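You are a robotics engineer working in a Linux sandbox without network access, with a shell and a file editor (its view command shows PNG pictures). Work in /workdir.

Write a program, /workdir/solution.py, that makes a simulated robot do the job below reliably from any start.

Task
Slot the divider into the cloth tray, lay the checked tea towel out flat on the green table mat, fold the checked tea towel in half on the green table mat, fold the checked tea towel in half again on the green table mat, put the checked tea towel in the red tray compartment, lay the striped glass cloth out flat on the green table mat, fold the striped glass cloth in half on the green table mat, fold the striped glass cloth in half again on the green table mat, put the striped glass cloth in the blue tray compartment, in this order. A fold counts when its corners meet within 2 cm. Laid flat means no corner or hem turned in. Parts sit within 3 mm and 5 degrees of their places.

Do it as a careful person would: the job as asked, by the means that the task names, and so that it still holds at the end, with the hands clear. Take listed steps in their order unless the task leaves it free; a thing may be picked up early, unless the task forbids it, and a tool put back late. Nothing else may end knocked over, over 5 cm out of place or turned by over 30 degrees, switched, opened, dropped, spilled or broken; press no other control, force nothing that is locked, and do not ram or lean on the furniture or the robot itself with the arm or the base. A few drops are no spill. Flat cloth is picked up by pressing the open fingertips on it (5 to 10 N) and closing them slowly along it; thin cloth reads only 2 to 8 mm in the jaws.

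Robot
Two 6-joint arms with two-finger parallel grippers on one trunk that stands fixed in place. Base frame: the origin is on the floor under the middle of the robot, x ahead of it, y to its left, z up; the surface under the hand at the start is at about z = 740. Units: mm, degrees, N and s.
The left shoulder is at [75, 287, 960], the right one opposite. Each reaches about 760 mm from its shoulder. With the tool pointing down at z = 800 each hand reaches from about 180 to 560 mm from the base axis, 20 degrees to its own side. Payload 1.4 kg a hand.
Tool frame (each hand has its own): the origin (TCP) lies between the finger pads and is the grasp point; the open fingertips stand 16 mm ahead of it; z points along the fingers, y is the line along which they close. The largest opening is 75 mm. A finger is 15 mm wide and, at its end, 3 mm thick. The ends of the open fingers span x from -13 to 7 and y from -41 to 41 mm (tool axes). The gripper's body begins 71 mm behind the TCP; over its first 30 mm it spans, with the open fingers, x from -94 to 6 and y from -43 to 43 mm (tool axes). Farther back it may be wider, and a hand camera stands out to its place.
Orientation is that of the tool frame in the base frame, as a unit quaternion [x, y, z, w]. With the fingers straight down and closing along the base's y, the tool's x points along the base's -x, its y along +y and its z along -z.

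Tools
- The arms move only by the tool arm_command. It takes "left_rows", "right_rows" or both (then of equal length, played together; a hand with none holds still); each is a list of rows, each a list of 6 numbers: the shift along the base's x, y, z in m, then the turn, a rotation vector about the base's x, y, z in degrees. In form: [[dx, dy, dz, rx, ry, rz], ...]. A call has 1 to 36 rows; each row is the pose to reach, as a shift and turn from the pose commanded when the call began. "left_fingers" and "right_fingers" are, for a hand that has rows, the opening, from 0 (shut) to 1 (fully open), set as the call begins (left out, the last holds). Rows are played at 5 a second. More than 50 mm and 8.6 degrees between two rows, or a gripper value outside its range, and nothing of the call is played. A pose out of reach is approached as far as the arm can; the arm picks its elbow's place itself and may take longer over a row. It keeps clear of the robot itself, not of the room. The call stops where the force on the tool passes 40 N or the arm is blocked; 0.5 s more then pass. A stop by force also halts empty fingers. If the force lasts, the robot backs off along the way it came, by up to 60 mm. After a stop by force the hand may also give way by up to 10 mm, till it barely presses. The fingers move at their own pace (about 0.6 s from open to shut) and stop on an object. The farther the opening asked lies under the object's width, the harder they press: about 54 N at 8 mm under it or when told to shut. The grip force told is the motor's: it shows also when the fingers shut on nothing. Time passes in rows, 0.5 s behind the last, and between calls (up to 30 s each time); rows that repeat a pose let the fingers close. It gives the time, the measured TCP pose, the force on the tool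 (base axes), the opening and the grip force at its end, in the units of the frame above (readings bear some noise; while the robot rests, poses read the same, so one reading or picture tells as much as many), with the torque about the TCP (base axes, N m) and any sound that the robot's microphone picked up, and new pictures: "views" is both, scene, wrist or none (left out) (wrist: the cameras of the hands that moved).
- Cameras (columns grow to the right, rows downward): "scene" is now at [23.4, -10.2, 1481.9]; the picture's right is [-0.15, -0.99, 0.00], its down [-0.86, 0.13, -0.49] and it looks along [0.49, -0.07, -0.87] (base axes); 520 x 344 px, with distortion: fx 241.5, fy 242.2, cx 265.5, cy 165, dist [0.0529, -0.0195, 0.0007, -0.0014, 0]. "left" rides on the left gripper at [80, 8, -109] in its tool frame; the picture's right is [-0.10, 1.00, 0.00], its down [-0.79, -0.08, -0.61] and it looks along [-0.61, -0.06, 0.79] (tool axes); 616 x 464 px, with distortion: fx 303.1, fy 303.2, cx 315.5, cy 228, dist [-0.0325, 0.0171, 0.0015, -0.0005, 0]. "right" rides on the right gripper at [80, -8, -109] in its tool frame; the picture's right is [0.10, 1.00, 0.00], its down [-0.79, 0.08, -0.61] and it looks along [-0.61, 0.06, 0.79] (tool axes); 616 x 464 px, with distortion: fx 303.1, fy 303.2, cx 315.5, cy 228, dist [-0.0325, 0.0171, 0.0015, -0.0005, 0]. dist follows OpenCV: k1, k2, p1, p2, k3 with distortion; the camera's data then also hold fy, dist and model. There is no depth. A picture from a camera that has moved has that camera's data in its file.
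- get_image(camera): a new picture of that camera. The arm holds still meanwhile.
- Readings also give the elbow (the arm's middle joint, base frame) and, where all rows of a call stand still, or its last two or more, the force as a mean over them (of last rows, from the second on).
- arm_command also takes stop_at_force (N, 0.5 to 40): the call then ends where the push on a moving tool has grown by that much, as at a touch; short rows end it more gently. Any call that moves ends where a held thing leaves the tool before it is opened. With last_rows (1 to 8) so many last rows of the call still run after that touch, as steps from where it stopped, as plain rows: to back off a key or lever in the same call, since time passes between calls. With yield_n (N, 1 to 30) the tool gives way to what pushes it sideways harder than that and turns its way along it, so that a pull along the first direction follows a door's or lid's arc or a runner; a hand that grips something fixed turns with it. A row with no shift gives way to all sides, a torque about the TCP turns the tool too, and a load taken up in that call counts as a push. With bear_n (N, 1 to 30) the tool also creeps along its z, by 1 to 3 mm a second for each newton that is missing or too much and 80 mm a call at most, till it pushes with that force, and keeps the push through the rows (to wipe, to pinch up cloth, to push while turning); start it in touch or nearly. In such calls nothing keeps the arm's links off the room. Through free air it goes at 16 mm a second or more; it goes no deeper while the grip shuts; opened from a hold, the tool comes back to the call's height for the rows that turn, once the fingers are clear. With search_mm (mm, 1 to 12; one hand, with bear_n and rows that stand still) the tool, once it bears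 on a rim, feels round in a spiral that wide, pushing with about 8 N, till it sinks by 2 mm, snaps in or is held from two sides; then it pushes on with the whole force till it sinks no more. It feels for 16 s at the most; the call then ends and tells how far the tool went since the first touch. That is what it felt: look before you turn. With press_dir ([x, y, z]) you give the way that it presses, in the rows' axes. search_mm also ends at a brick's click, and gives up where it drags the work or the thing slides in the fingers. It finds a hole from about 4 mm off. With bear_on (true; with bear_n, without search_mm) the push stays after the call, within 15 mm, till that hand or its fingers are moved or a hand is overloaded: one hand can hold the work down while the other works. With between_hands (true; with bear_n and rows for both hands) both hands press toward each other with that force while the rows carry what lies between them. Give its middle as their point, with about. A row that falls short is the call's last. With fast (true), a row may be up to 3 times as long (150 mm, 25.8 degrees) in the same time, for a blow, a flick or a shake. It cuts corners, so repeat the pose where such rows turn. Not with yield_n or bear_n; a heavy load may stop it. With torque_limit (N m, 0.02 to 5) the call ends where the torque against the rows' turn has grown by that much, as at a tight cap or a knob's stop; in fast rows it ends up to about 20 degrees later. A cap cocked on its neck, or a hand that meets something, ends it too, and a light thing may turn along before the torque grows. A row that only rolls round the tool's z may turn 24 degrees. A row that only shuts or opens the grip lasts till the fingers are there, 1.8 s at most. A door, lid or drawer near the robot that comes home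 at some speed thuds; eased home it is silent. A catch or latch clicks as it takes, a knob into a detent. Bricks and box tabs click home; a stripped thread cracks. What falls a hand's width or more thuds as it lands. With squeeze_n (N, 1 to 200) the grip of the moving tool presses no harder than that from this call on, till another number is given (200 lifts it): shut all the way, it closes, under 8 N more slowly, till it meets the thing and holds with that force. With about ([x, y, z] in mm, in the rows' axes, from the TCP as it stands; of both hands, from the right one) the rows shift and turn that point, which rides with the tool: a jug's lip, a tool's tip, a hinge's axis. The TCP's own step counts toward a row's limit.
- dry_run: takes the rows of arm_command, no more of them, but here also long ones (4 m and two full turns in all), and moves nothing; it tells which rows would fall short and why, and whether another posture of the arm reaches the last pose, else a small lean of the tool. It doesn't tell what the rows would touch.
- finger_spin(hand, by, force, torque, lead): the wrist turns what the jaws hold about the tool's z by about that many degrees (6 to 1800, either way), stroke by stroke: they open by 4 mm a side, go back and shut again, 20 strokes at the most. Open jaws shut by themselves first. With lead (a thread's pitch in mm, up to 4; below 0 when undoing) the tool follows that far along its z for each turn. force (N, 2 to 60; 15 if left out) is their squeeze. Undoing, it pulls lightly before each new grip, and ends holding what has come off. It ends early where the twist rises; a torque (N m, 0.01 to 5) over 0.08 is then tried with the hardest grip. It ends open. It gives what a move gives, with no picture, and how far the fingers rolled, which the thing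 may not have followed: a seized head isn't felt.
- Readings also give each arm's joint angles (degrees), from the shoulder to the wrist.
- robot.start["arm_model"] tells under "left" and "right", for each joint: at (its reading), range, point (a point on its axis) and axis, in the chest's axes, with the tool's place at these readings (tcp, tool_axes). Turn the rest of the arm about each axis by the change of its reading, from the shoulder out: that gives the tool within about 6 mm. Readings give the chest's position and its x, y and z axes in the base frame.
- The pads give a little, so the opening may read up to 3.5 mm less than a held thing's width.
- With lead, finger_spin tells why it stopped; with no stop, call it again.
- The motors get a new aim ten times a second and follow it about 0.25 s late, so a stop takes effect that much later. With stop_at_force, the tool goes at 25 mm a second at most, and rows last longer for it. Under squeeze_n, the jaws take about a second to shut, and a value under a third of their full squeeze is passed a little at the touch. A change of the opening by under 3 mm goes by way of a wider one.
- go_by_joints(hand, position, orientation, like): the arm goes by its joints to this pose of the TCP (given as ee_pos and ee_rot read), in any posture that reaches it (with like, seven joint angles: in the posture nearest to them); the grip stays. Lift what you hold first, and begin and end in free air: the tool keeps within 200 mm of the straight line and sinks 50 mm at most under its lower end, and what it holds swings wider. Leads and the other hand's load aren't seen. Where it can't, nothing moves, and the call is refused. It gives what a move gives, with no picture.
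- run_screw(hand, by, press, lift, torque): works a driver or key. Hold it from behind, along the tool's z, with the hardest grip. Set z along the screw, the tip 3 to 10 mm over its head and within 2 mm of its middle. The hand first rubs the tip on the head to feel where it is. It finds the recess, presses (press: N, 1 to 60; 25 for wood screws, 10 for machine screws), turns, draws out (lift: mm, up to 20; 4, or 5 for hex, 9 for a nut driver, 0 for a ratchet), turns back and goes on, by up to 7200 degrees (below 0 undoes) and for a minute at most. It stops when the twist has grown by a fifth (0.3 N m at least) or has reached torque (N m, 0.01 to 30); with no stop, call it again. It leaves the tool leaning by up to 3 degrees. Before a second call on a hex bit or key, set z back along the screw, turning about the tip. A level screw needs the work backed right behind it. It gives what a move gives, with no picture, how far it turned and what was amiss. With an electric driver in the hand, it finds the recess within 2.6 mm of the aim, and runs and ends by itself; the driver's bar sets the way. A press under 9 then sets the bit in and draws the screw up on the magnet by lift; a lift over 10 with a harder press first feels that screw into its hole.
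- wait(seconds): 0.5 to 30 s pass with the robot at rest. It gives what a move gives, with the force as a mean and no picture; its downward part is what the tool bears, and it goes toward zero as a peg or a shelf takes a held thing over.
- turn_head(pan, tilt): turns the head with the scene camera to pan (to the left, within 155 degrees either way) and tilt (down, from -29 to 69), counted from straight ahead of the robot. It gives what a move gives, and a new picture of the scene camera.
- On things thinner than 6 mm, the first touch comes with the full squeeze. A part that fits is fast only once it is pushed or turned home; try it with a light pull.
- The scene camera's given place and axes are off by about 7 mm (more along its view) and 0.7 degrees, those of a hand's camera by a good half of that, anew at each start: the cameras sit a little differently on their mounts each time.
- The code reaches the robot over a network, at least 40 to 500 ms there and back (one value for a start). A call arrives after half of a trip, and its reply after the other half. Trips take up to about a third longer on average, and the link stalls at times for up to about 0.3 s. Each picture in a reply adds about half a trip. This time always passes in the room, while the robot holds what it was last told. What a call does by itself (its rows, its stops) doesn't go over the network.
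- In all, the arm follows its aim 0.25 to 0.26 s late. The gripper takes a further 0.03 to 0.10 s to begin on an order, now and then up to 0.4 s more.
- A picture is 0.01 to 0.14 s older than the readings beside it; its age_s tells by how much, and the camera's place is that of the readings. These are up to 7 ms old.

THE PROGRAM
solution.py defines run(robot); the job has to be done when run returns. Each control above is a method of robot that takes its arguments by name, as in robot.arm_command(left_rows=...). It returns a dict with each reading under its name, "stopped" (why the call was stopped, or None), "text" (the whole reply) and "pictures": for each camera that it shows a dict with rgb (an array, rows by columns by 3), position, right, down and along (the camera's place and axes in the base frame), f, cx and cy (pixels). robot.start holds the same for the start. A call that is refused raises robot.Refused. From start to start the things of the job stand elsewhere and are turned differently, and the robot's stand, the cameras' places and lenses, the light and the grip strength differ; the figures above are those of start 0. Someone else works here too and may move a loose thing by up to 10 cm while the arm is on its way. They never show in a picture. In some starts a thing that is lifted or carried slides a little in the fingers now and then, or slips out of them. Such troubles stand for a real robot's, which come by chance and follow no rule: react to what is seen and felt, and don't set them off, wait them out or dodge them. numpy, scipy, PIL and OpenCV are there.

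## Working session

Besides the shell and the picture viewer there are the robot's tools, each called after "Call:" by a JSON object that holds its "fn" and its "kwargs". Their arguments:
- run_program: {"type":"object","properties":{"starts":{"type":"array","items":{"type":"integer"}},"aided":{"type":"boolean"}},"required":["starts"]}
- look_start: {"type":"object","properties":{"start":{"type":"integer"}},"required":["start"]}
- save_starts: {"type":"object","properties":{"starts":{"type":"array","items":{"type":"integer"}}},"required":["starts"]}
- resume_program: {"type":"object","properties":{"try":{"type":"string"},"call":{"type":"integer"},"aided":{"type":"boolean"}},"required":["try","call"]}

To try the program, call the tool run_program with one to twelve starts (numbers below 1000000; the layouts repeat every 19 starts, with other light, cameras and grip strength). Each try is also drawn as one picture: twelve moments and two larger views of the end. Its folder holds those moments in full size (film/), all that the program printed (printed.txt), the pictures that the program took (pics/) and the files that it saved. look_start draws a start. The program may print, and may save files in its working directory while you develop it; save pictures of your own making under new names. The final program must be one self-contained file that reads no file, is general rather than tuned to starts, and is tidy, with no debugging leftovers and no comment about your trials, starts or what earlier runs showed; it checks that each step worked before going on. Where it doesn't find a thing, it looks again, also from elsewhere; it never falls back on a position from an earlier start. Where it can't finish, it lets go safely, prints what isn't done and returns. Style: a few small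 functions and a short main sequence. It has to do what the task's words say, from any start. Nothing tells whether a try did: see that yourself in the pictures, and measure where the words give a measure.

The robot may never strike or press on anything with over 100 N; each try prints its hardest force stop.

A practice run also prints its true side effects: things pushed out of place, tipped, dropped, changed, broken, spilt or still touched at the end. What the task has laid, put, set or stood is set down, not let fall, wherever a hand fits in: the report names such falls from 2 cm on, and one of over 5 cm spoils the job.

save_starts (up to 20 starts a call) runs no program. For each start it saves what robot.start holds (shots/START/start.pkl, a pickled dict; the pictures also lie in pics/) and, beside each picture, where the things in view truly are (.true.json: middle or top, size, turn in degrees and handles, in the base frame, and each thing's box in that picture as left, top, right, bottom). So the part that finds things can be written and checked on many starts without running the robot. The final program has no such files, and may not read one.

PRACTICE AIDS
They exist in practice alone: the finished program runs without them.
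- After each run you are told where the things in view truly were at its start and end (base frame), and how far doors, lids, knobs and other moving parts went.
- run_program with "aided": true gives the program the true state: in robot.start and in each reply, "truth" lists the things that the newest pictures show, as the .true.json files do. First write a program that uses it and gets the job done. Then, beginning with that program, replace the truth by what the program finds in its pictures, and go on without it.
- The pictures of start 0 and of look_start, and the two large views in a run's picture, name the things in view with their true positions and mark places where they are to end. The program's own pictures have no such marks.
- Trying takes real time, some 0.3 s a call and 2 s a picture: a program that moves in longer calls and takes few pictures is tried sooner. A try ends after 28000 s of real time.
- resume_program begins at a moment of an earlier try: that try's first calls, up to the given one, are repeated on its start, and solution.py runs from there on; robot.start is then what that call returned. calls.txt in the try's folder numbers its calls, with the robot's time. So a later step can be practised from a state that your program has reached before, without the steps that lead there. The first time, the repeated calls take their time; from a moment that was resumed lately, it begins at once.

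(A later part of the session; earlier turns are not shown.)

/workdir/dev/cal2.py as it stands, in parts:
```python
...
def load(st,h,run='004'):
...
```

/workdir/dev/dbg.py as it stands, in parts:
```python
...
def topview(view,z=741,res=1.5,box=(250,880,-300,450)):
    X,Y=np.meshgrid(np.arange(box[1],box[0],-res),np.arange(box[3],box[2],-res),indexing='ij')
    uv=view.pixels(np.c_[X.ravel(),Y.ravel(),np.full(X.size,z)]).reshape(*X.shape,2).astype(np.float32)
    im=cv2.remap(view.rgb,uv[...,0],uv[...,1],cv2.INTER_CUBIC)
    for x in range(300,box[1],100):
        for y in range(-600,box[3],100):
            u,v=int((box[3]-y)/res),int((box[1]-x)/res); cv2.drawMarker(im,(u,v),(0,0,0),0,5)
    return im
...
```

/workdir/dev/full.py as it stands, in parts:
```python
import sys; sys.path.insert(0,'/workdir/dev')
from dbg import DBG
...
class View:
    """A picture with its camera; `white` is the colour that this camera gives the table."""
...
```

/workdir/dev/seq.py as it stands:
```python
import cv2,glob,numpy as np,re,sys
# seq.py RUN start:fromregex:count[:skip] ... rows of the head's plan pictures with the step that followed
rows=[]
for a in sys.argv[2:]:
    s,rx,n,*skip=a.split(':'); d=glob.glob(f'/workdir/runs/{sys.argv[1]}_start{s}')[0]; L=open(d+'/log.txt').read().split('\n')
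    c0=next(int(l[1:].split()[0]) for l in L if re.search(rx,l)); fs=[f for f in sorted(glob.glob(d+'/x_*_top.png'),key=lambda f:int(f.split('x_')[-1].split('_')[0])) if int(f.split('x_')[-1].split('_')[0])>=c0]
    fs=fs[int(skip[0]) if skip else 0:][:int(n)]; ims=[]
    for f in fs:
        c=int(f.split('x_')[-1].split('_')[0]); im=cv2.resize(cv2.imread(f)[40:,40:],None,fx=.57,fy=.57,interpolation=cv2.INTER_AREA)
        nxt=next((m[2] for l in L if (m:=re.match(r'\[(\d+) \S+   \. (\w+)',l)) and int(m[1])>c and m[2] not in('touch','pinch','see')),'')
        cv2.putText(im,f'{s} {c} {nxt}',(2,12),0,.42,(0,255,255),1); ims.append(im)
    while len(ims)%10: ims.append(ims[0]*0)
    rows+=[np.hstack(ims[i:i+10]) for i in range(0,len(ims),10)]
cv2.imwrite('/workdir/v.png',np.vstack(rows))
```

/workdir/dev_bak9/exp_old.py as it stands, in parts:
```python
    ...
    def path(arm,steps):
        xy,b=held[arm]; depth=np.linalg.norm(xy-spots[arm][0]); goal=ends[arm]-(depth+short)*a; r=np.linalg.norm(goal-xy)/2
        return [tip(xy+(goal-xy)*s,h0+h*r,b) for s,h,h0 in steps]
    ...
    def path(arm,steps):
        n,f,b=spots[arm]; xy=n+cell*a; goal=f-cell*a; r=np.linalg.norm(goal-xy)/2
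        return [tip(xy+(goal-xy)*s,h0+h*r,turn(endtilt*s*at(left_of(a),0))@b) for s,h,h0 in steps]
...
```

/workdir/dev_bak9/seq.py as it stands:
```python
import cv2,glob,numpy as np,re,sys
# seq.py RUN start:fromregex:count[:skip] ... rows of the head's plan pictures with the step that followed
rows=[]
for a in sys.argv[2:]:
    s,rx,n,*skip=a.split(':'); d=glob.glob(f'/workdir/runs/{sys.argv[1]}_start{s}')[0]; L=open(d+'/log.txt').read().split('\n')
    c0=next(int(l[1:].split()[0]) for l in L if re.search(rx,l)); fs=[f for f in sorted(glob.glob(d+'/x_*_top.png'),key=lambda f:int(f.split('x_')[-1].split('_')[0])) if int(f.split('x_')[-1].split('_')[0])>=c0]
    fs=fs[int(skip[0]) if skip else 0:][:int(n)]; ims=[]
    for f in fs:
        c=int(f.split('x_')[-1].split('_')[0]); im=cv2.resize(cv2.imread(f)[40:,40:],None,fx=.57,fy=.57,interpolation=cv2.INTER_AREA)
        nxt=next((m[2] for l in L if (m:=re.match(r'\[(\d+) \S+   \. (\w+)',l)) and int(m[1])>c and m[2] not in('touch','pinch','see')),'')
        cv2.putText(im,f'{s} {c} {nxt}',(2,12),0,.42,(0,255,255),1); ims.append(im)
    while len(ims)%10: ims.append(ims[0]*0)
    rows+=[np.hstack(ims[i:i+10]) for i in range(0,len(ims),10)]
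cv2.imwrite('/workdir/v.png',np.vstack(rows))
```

View /workdir/v1.png

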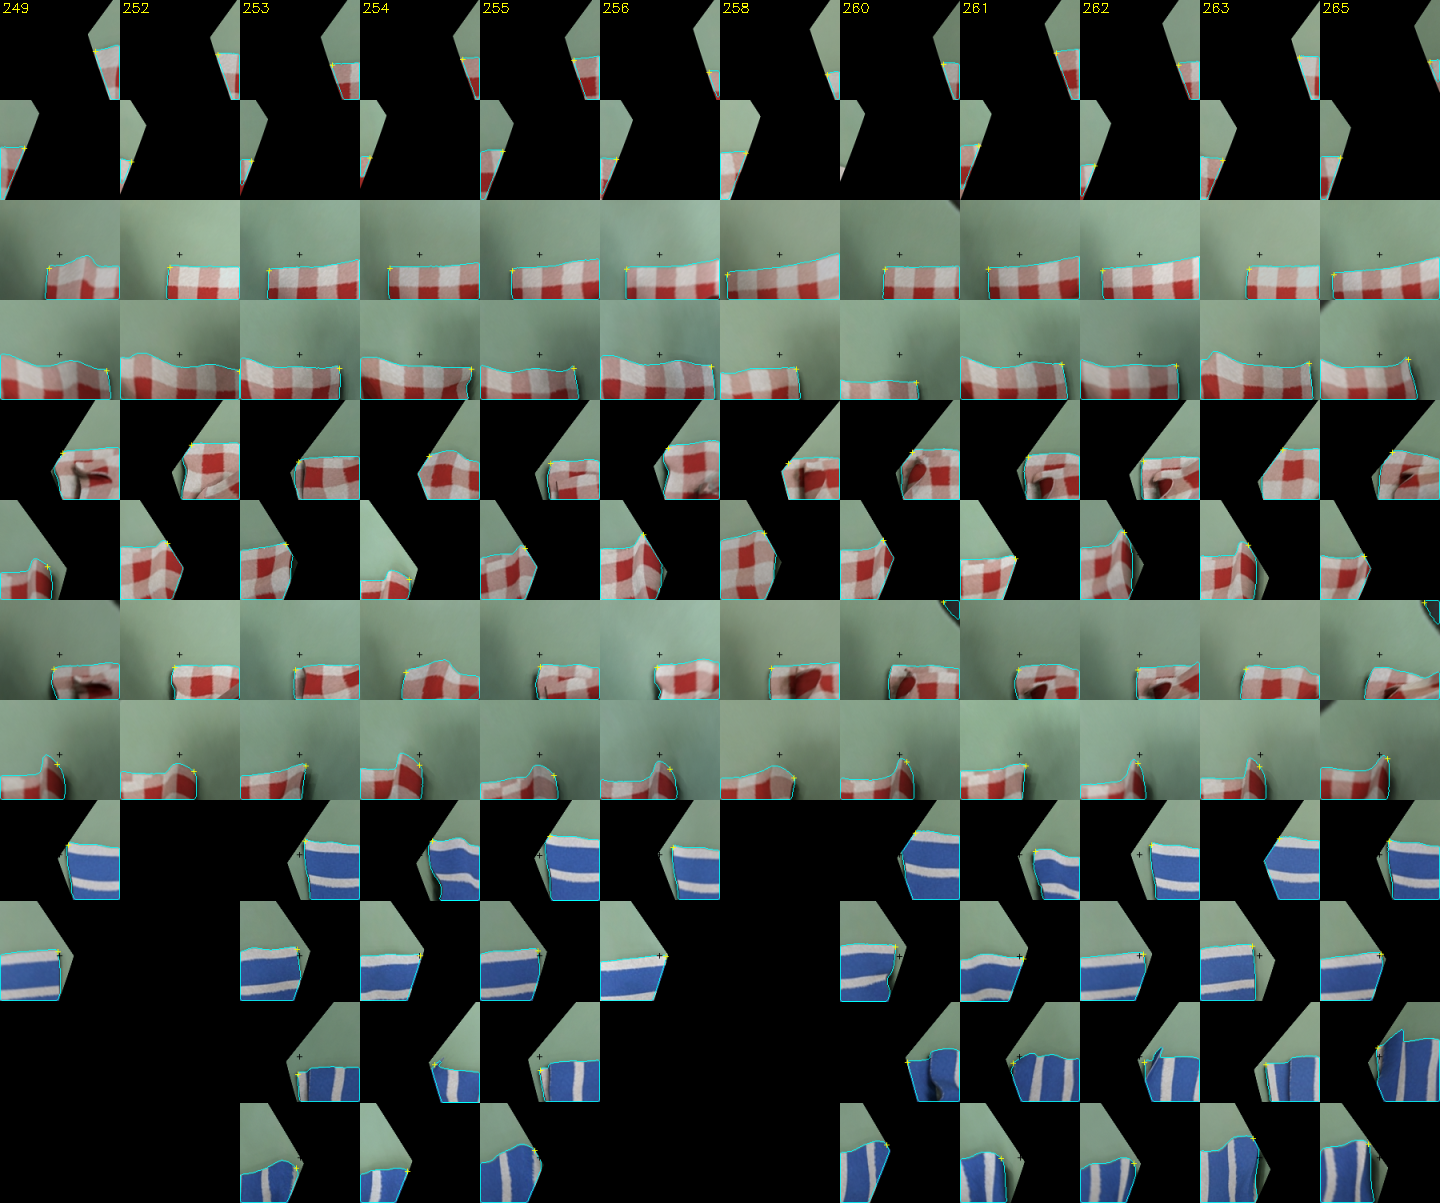

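View /workdir/v.png

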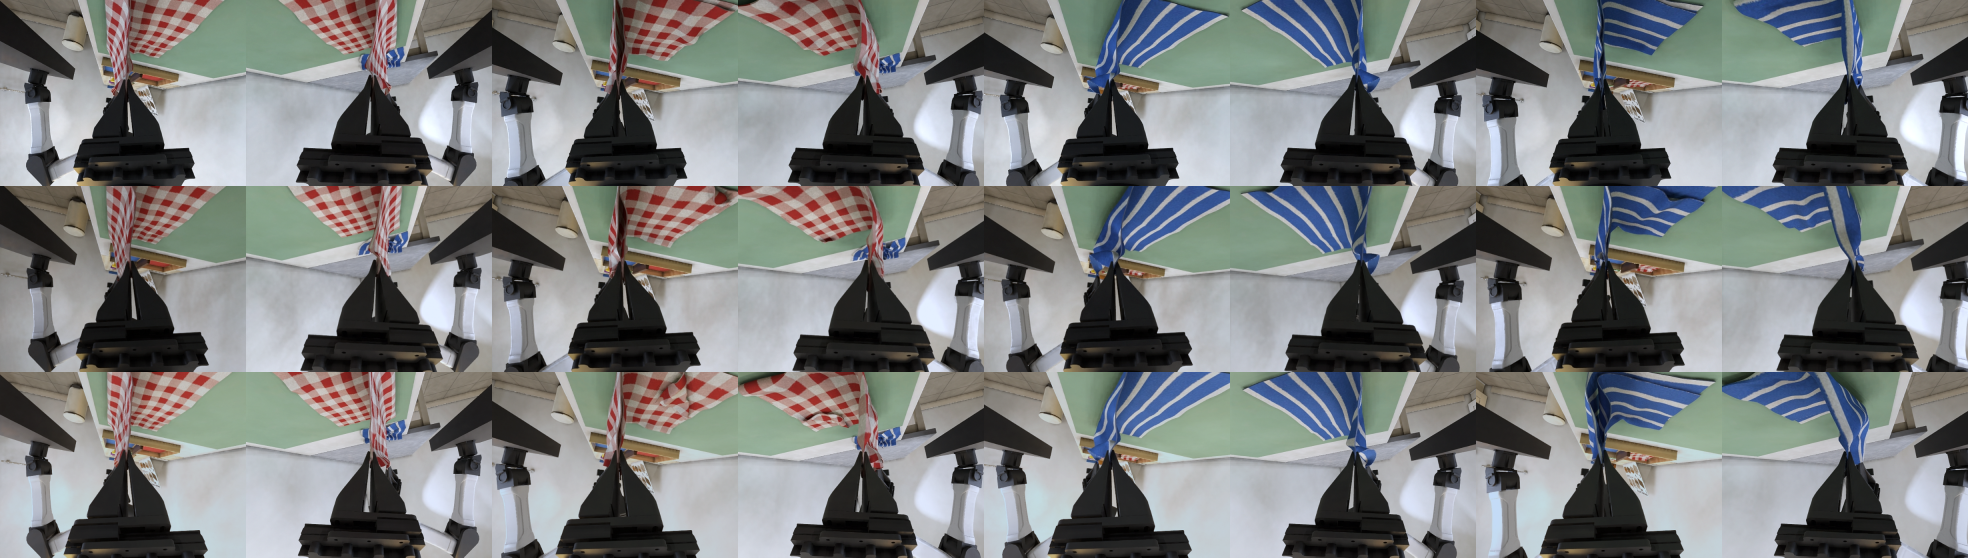

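```bash
cd /workdir; grep -hE "TEDGE [0-9]" runs/087_*/log.txt runs/086_start230/log.txt | sed -E 's/.*array//; s/np.float64//' | cut -c1-32 | tr '\n' ' '; echo; grep -E "^\[(12[6-9]|13[0-4]|15[4-9]|16[0-3]) " runs/087_start249/log.txt | cut -c1-230 | head -40; grep JUTS runs/087_start256/log.txt | tail -30 | cut -d' ' -f2,4- | tr -s ' ' | tr '\n' ';'; echo; grep JUTS runs/087_start262/log.txt | cut -d' ' -f2,4- | tr -s ' '| tr '\n' ';'; python3 dev/seq.py 087 '258:flat. blue:20' '254:flat. blue:10' '261:flat. blue:8' '256:MARK halfblue:20' '249:MARK turnedred:20'; cp v.png v1.png; python3 dev/sheet.py 087 behind:0:1 behind:1:1 behind:2:1 scoop:3:0.6 quarter:0:0.6 quarter:1:0.6
```

```text
([285.9, -29.3]), (0.90982947876 ([267.5, -30.5]), (0.68732142219 ([275. , -31.3]), (0.45592981750 ([272.3, -31.9]), (0.34428650344 ([277.5, -31.5]), (-0.0446641759 ([281.7, -32.3]), (0.77887259587 ([270.4, -27.1]), (0.94914738953 ([266.3, -30. ]), (-0.0230959291 ([279.7, -40.1]), (0.18445214382 ([280.6, -30.8]), (0.36223873309 ([278.9, -29.6]), (0.30107554411 ([282.8, -30.7]), (0.26411585700 ([277.5, -28.5]), (0.42792081242 
[126 251s]   . stroke |l [312.6 124.3 759.2] e[12.1 -4.2  2.2] Fz5 w7.4 t0.4 |r [ 309.2 -129.8  758.1] e[4.5 1.5 1.1] Fz5 w7.2 t-0.3 
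[127 252s]   . stroke |l [311.3 124.4 796. ] e[-1.2  0.1 -3.2] Fz-2 w7.4 t0.5 |r [ 306.4 -131.1  797.2] e[-2.8 -1.3 -0.9] Fz-3 w7.2 t-0.3 
[128 255s]   . see.park |l [324.6 354.4 959.9] e[ 0.6 -1.8 -0.1] Fz-1 w7.4 t-0.1 |r [ 324.1 -356.4  958.1] e[ 0.1 -0.3 -1.9] Fz-0 w7.2 t-0.1 
[129 255s] JUTS [22.1 26.7] -3.04 [261.1   0.2]
[129 255s] JUT 22.08 [281.8 124.1] [550.1 121.3]
[129 255s] JUT 26.68 [ 288.8 -129.2] [ 546.6 -179.5]
[130 255s] GRIP left (40, 0)
[131 255s] GRIP right (40, 0)
[132 263s]   . scoop |l [297.3 159.7 785.7] e[ 0.7 -0.   2. ] Fz1 w71.8 t28.6 |r [ 305.6 -164.4  784.1] e[ 0.9 -0.1  0.4] Fz-0 w72.5 t-28.7 
[132 263s] SP [-6.  43.8 12.1 71.8] [ -4.7 -44.   10.2  72.5]
[133 265s]   . scoop |l [295.2 155.7 741.9] e[0. 0. 0.] Fz1 w71.8 t31.4 |r [ 303.7 -162.   752.1] e[0. 0. 0.] Fz1 w72.5 t-31.1 
[133 265s]     ! ["right hand out of reach, approached as far as the arm can: row 4 (row 4: the arm would meet the robot's body; short by 10.0 mm and 1.0 degrees)"]
[133 265s] SP [ -5.4  40.7 -33.1  71.8] [ -4.3 -42.2 -23.   72.5]
[134 267s]   . scoop |l [335.8 180.3 862.6] e[-1.9  0.7 -1.9] Fz-1 w61.8 t14.2 |r [ 342.9 -183.   860.7] e[-3.5 -0.1 -3.8] Fz-2 w62.4 t-13.6 
[134 267s] MISHAP fold_at_edge out of reach
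[154 307s]   . scoop |l [298.1 152.4 784.9] e[ 1.7 -0.1  1.2] Fz2 w71.6 t28.8 |r [ 306.  -163.8  784. ] e[1.2 0.3 0.3] Fz2 w72.4 t-28.9 
[154 307s] SP [-4.7 43.6 11.2 71.6] [ -4.1 -43.6  10.1  72.4]
[155 309s]   . scoop |l [296.1 150.3 741.5] e[ 0.4 39.3  1.4] Fz1 w71.6 t31.8 |r [ 304.  -160.8  744.4] e[  1.5 -38.8   4.2] Fz4 w72.4 t-31.5 
[155 309s]     ! ["right hand out of reach, approached as far as the arm can: row 5 (row 5: the arm would meet the robot's body; short by 3.0 mm and 0.0 degrees)"]
[156 311s]   . scoop |l [296.  111.6 741.3] e[0.2 0.6 1.1] Fz1 w71.6 t31.8 |r [ 302.7 -122.9  743.4] e[ 0.2 -0.9  3.2] Fz0 w72.4 t-31.4 
[156 311s] SP [ -3.8   4.1 -33.8  71.6] [ -4.   -5.1 -31.8  72.4]
[157 312s]   . scoop |l [293.2 112.6 758.6] e[0.6 1.  0.1] Fz-5 w61.5 t31.7 |r [ 300.2 -122.2  753.1] e[ 0.9  0.5 -5.4] Fz-2 w62.6 t-31.4 
[157 312s]     ! ["right hand out of reach, approached as far as the arm can: row 3 (row 3: the arm would meet the robot's body; short by 8.0 mm and 0.0 degrees)"]
[157 312s] SP [ -3.3   2.5 -13.7  61.5] [ -3.3  -1.8 -19.5  62.6]
[158 314s]   . scoop |l [291.6 112.6 766.6] e[ 1.3  0.3 -1.1] Fz-2 w51.6 t31.5 |r [ 298.4 -122.4  762. ] e[ 1.3  0.9 -5.7] Fz-2 w52.5 t-31.2 
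[158 314s] SP [-1.7 -0.  -3.  51.6] [-2.   0.6 -7.7 52.5]
[159 315s]   . scoop |l [287.9 119.4 765.2] e[-0.   0.2 -1.3] Fz-1 w29.9 t24.1 |r [ 294.5 -130.5  760.6] e[-0.4 -0.2 -5.9] Fz-1 w30.6 t-24.0 
[159 315s] SP [-2.   0.2  2.7 29.9] [-2.7 -0.5 -2.1 30.6]
[160 317s]   . scoop |l [278.9 123.6 762.6] e[ 0.8 -0.9 -0.2] Fz0 w1.8 t15.6 |r [ 286.1 -135.2  757.9] e[ 0.7  0.8 -4.9] Fz-1 w0.1 t-15.0 
[160 317s] SP [-1.  -0.7  5.6  1.8] [-0.4  0.8  1.1  0.1]
[161 319s]   . scoop |l [310.7 125.  816.2] e[ 0.7  0.1 -0.8] Fz-1 w1.8 t11.1 |r [ 315.9 -135.9  810.2] e[-1.2 -0.6 -6.8] Fz-0 w0.1 t-10.5 
[163 319s] SP [30.   0.7 59.1  1.8] [28.7 -0.1 53.2  0.1]
[163 319s] SCOOP [1.8, 0.1]
460s] [25.3 22.5] 1.36 [257.4 -8.1];529s] [-25.3 -41.6] 0.39 [314.9 -14.7];540s] [21.6 32.9] -5.96 [254.2 -21.5];551s] [21.6 32.8] -6.38 [254.3 -19.2];562s] [22.9 31.1] -5.87 [254.5 -22.3];573s] [22.3 32.5] -6.62 [254.1 -16.7];584s] [23.8 30.8] -5.55 [254.2 -19.4];611s] [25.8 32.3] -3.77 [252.6 -31.6];622s] [24.8 31.7] -6.42 [253.2 -17.1];633s] [27.2 33.5] -4.97 [251.1 -19.3];644s] [27.2 33.8] -4.96 [251. -19.2];655s] [28.1 35. ] -3.64 [250. -22.8];666s] [27.7 32.8] -4.63 [251.3 -19.4];677s] [27.4 33. ] -4.44 [251.3 -19.3];703s] [29.2 30.6] -1.32 [251.8 -31.6];715s] [25.6 36.3] -3.56 [250.5 -23.4];726s] [26.4 34. ] -3.33 [251.4 -24.1];737s] [25.6 34.2] -3.44 [251.5 -18.8];748s] [27.4 35.3] -2.96 [250.2 -24.5];759s] [26.5 33.4] -2.87 [251.6 -20.9];770s] [28.6 34.6] -1.85 [249.9 -25. ];781s] [26.9 35.3] -2.78 [250.4 -23.4];794s] [26.4 33.1] -2.47 [251.8 -23.2];806s] [26.6 33.6] -2.35 [251.4 -19.9];816s] [29.2 34.2] -1.58 [249.9 -25.4];827s] [28.1 35.1] -2.44 [249.9 -23.8];838s] [26.6 34.9] -2.84 [250.7 -19. ];849s] [28.9 34.5] -1.4 [249.9 -26.8];860s] [26.6 35.4] -2.69 [250.5 -19. ];872s] [29.2 34.5] -1.17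 [249.7 -27.5];
233s] [-38.5 -38.6] -1.23 [319. -17.];246s] [23.1 24.8] -0.52 [256.5 0.4];326s] [-38.1 -44.9] 0.93 [322. -20.];339s] [28.1 35. ] -1.82 [249. -25.9];353s] [27.4 35. ] -2.41 [249.3 -23.9];367s] [26.3 34.9] -2.69 [249.9 -20.9];380s] [27.4 33.7] -2.08 [250. -24.4];394s] [26.2 34.5] -2.6 [250.1 -21.1];407s] [26.9 33.9] -2.59 [250.1 -22.3];420s] [26.5 34.1] -2.87 [250.2 -21.8];579s] [-48.3 -54.6] 2.17 [332. -26.];592s] [26.3 25.9] 0.58 [254.3 -3.4];669s] [-38. -43.1] -0.74 [321. -15.];683s] [25.6 32.3] -4.58 [251.6 -21. ];696s] [25.5 31.5] -4.51 [252. -19.3];709s] [25. 31.3] -4.21 [252.4 -17. ];723s] [26.4 30. ] -3.77 [252.3 -21.7];756s] [31.4 37.9] -2.15 [245.9 -33.8];770s] [32. 35.4] -2.99 [246.8 -13.9];783s] [30.8 29.4] 0.14 [250.4 -28.2];797s] [30.1 30.3] -0.4 [250.3 -25.5];
```

View /workdir/v1.png

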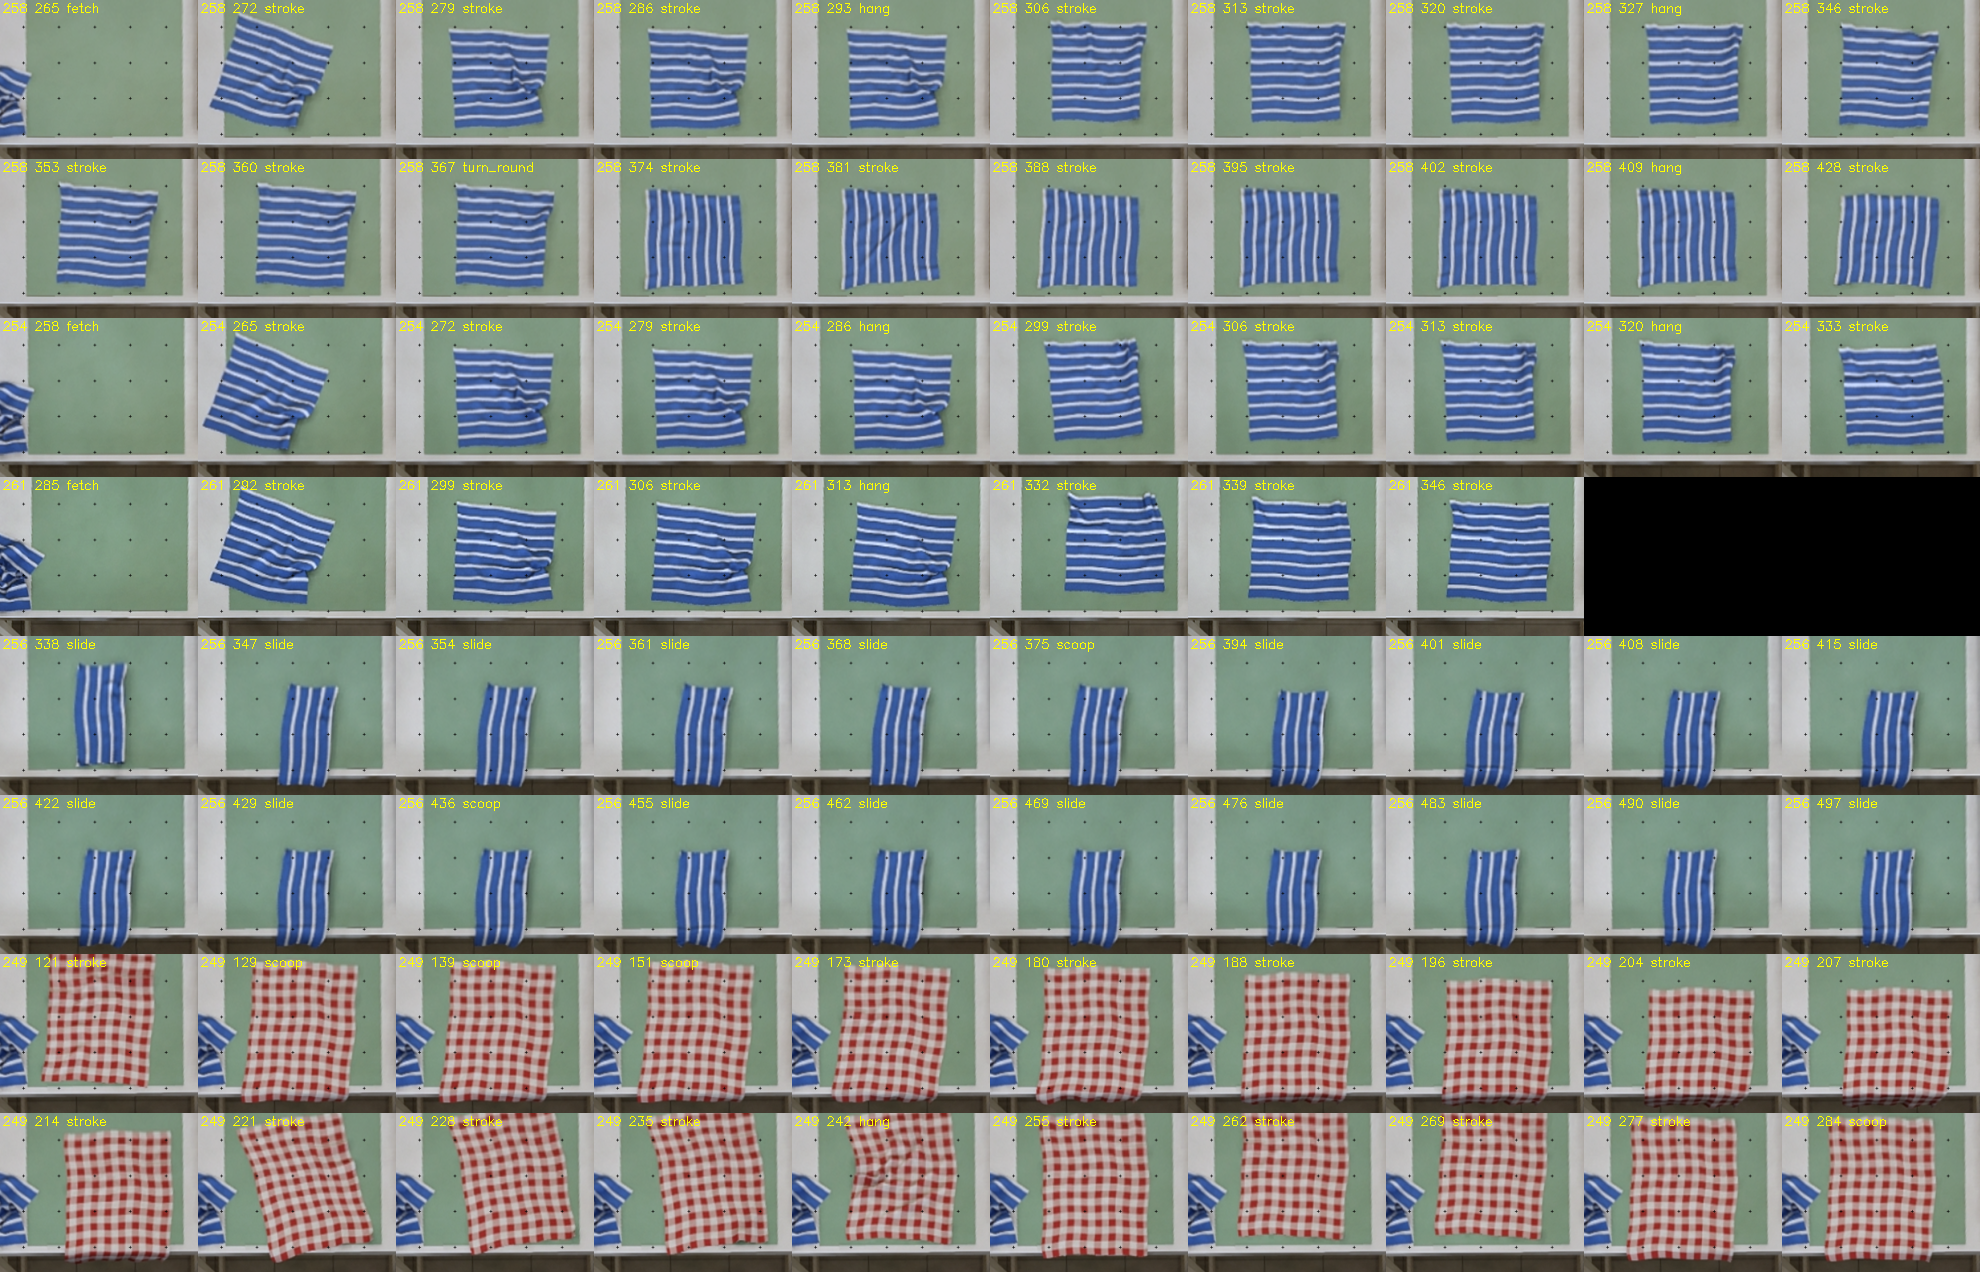

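View /workdir/v.png

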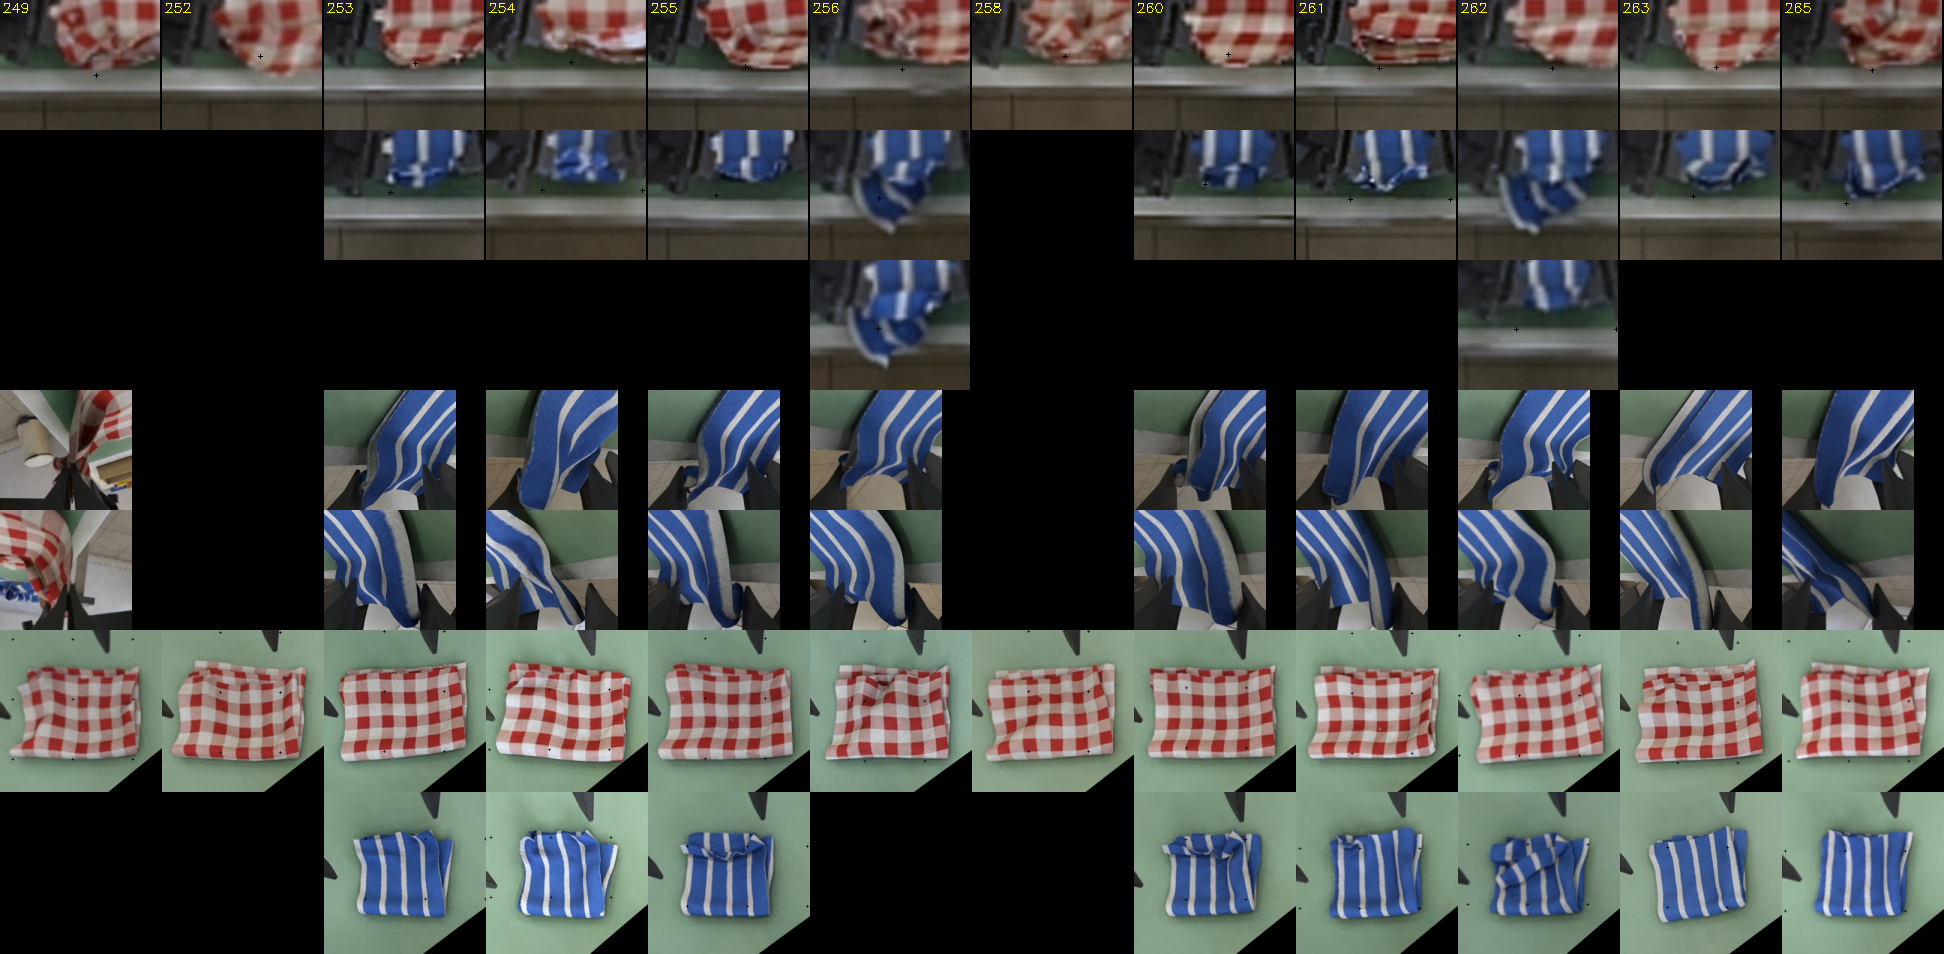

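```bash
cd /workdir; cat > dev/fetchv.py <<'E'
import sys,pickle,glob; sys.path.insert(0,'/workdir/dev')
from full import *
import dbg
cols=[]; col=sys.argv[1]
for a in sys.argv[2:]:
    d=glob.glob('/workdir/runs/%s_start%s'%tuple(a.split('/')))[0]; cs=[int(l[1:].split()[0]) for l in open(d+'/log.txt') if 'flat? '+col in l]
    ims=[]
    for c,box,res in zip(cs,((250,560,140,420),(270,680,-170,250),(290,640,-200,150)),(1,1.5,1.25)):
        v=View.__new__(View); v.__dict__.update(pickle.load(open(d+f'/v_{c:03d}_scene.pkl','rb'))); ims.append(dbg.topview(v,745,res,box))
    im=np.ascontiguousarray(np.vstack(ims)); cv2.putText(im,a,(2,12),0,.45,(255,255,0),1); cols.append(im)
cv2.imwrite('/workdir/v.png',np.hstack(cols)[...,::-1])
E
python3 dev/fetchv.py blue 087/258 087/254 087/261 086/240 087/253 087/255 078/182; grep -E "^\[(26[5-9]|27[0-1]) " runs/087_start258/log.txt | cut -c1-150;  grep -A7 -m1 "flat? blue" runs/078_start182/log.txt | cut -c1-150; grep -A7 -m1 "flat? blue" runs/087_start253/log.txt | cut -c1-150
```

```text
[265 547s] flat? blue on 0.01 area 0.53 [99.3 90.4 50.7 99.3] [239.7 168.  230.6 174.9] [-31.7 304.6] -4.48 False
[266 552s]   . touch |l [466.  196.9 783.2] e[1.  0.5 1.2] Fz3 w8.5 t0.1 
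[267 554s]   . touch |l [464.9 195.6 766.7] e[-0.  -0.8  1.7] Fz0 w8.5 t0.1 
[268 556s]   . touch |l [465.4 196.7 758.2] e[ 0.4 -0.5 -0.8] Fz4 w8.5 t-0.1 
[269 561s]   . fetch |l [534.3 -90.9 759.6] e[-3.3  4.1  2.6] Fz6 w8.4 t-13.8 
[270 563s]   . fetch |l [534.1 -88.8 792.3] e[-0.1  2.2 -7.3] Fz-0 w8.5 t-13.5 
[271 567s]   . see.park |l [322.8 356.3 957.9] e[-1.4  0.2 -2.1] Fz-2 w8.5 t-0.1 |r [ 323.9 -356.6  958.6] e[-0.3 -0.5 -1.4] Fz-1 w75.0 t0.1 
[243 394s] flat? blue on 0.02 area 0.55 [ 70.2 100.8 100.8  76.1] [244.7 177.1 220.4 171.8] [-87.1 322.6] 15.33 False
[244 398s]   . touch |l [464.2 188.  785.7] e[ 1.  -0.7  3.7] Fz1 w8.6 t0.1 
[245 399s]   . touch |l [464.5 187.7 769.3] e[ 1.2 -1.   4.3] Fz1 w8.6 t0.2 
[246 401s]   . touch |l [462.  188.2 758. ] e[-0.1 -1.4 -1. ] Fz5 w8.6 t-0.1 
[247 406s]   . fetch |l [534.7 -95.2 759.5] e[-2.6  4.9  2.5] Fz8 w7.1 t-13.6 
[248 407s]   . fetch |l [533.1 -95.8 793.9] e[-1.6 -0.6 -5.5] Fz-2 w7.1 t-13.3 
[249 411s]   . see.park |l [324.3 353.3 957.5] e[ 0.2 -2.8 -2.5] Fz-1 w7.1 t-0.2 |r [ 323.4 -357.2  959.2] e[-0.7 -1.  -0.8] Fz1 w74.9 t0.2 
[250 411s] flat? blue on 0.96 area 1.01 [5.1 7.4 9.9 9.9] [284.9 276.8 283.8 276.3] [ 1.1 88.1] -20.16 FalseTraceback (most recent call last):
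  File "/workdir/dev/fetchv.py", line 10, in <module>
    im=np.ascontiguousarray(np.vstack(ims)); cv2.putText(im,a,(2,12),0,.45,(255,255,0),1); cols.append(im)
                            ~~~~~~~~~^^^^^
    return _nx.concatenate(arrs, 0, dtype=dtype, casting=casting)
           ~~~~~~~~~~~~~~~^^^^^^^^^^^^^^^^^^^^^^^^^^^^^^^^^^^^^^^
ValueError: need at least one array to concatenate
```

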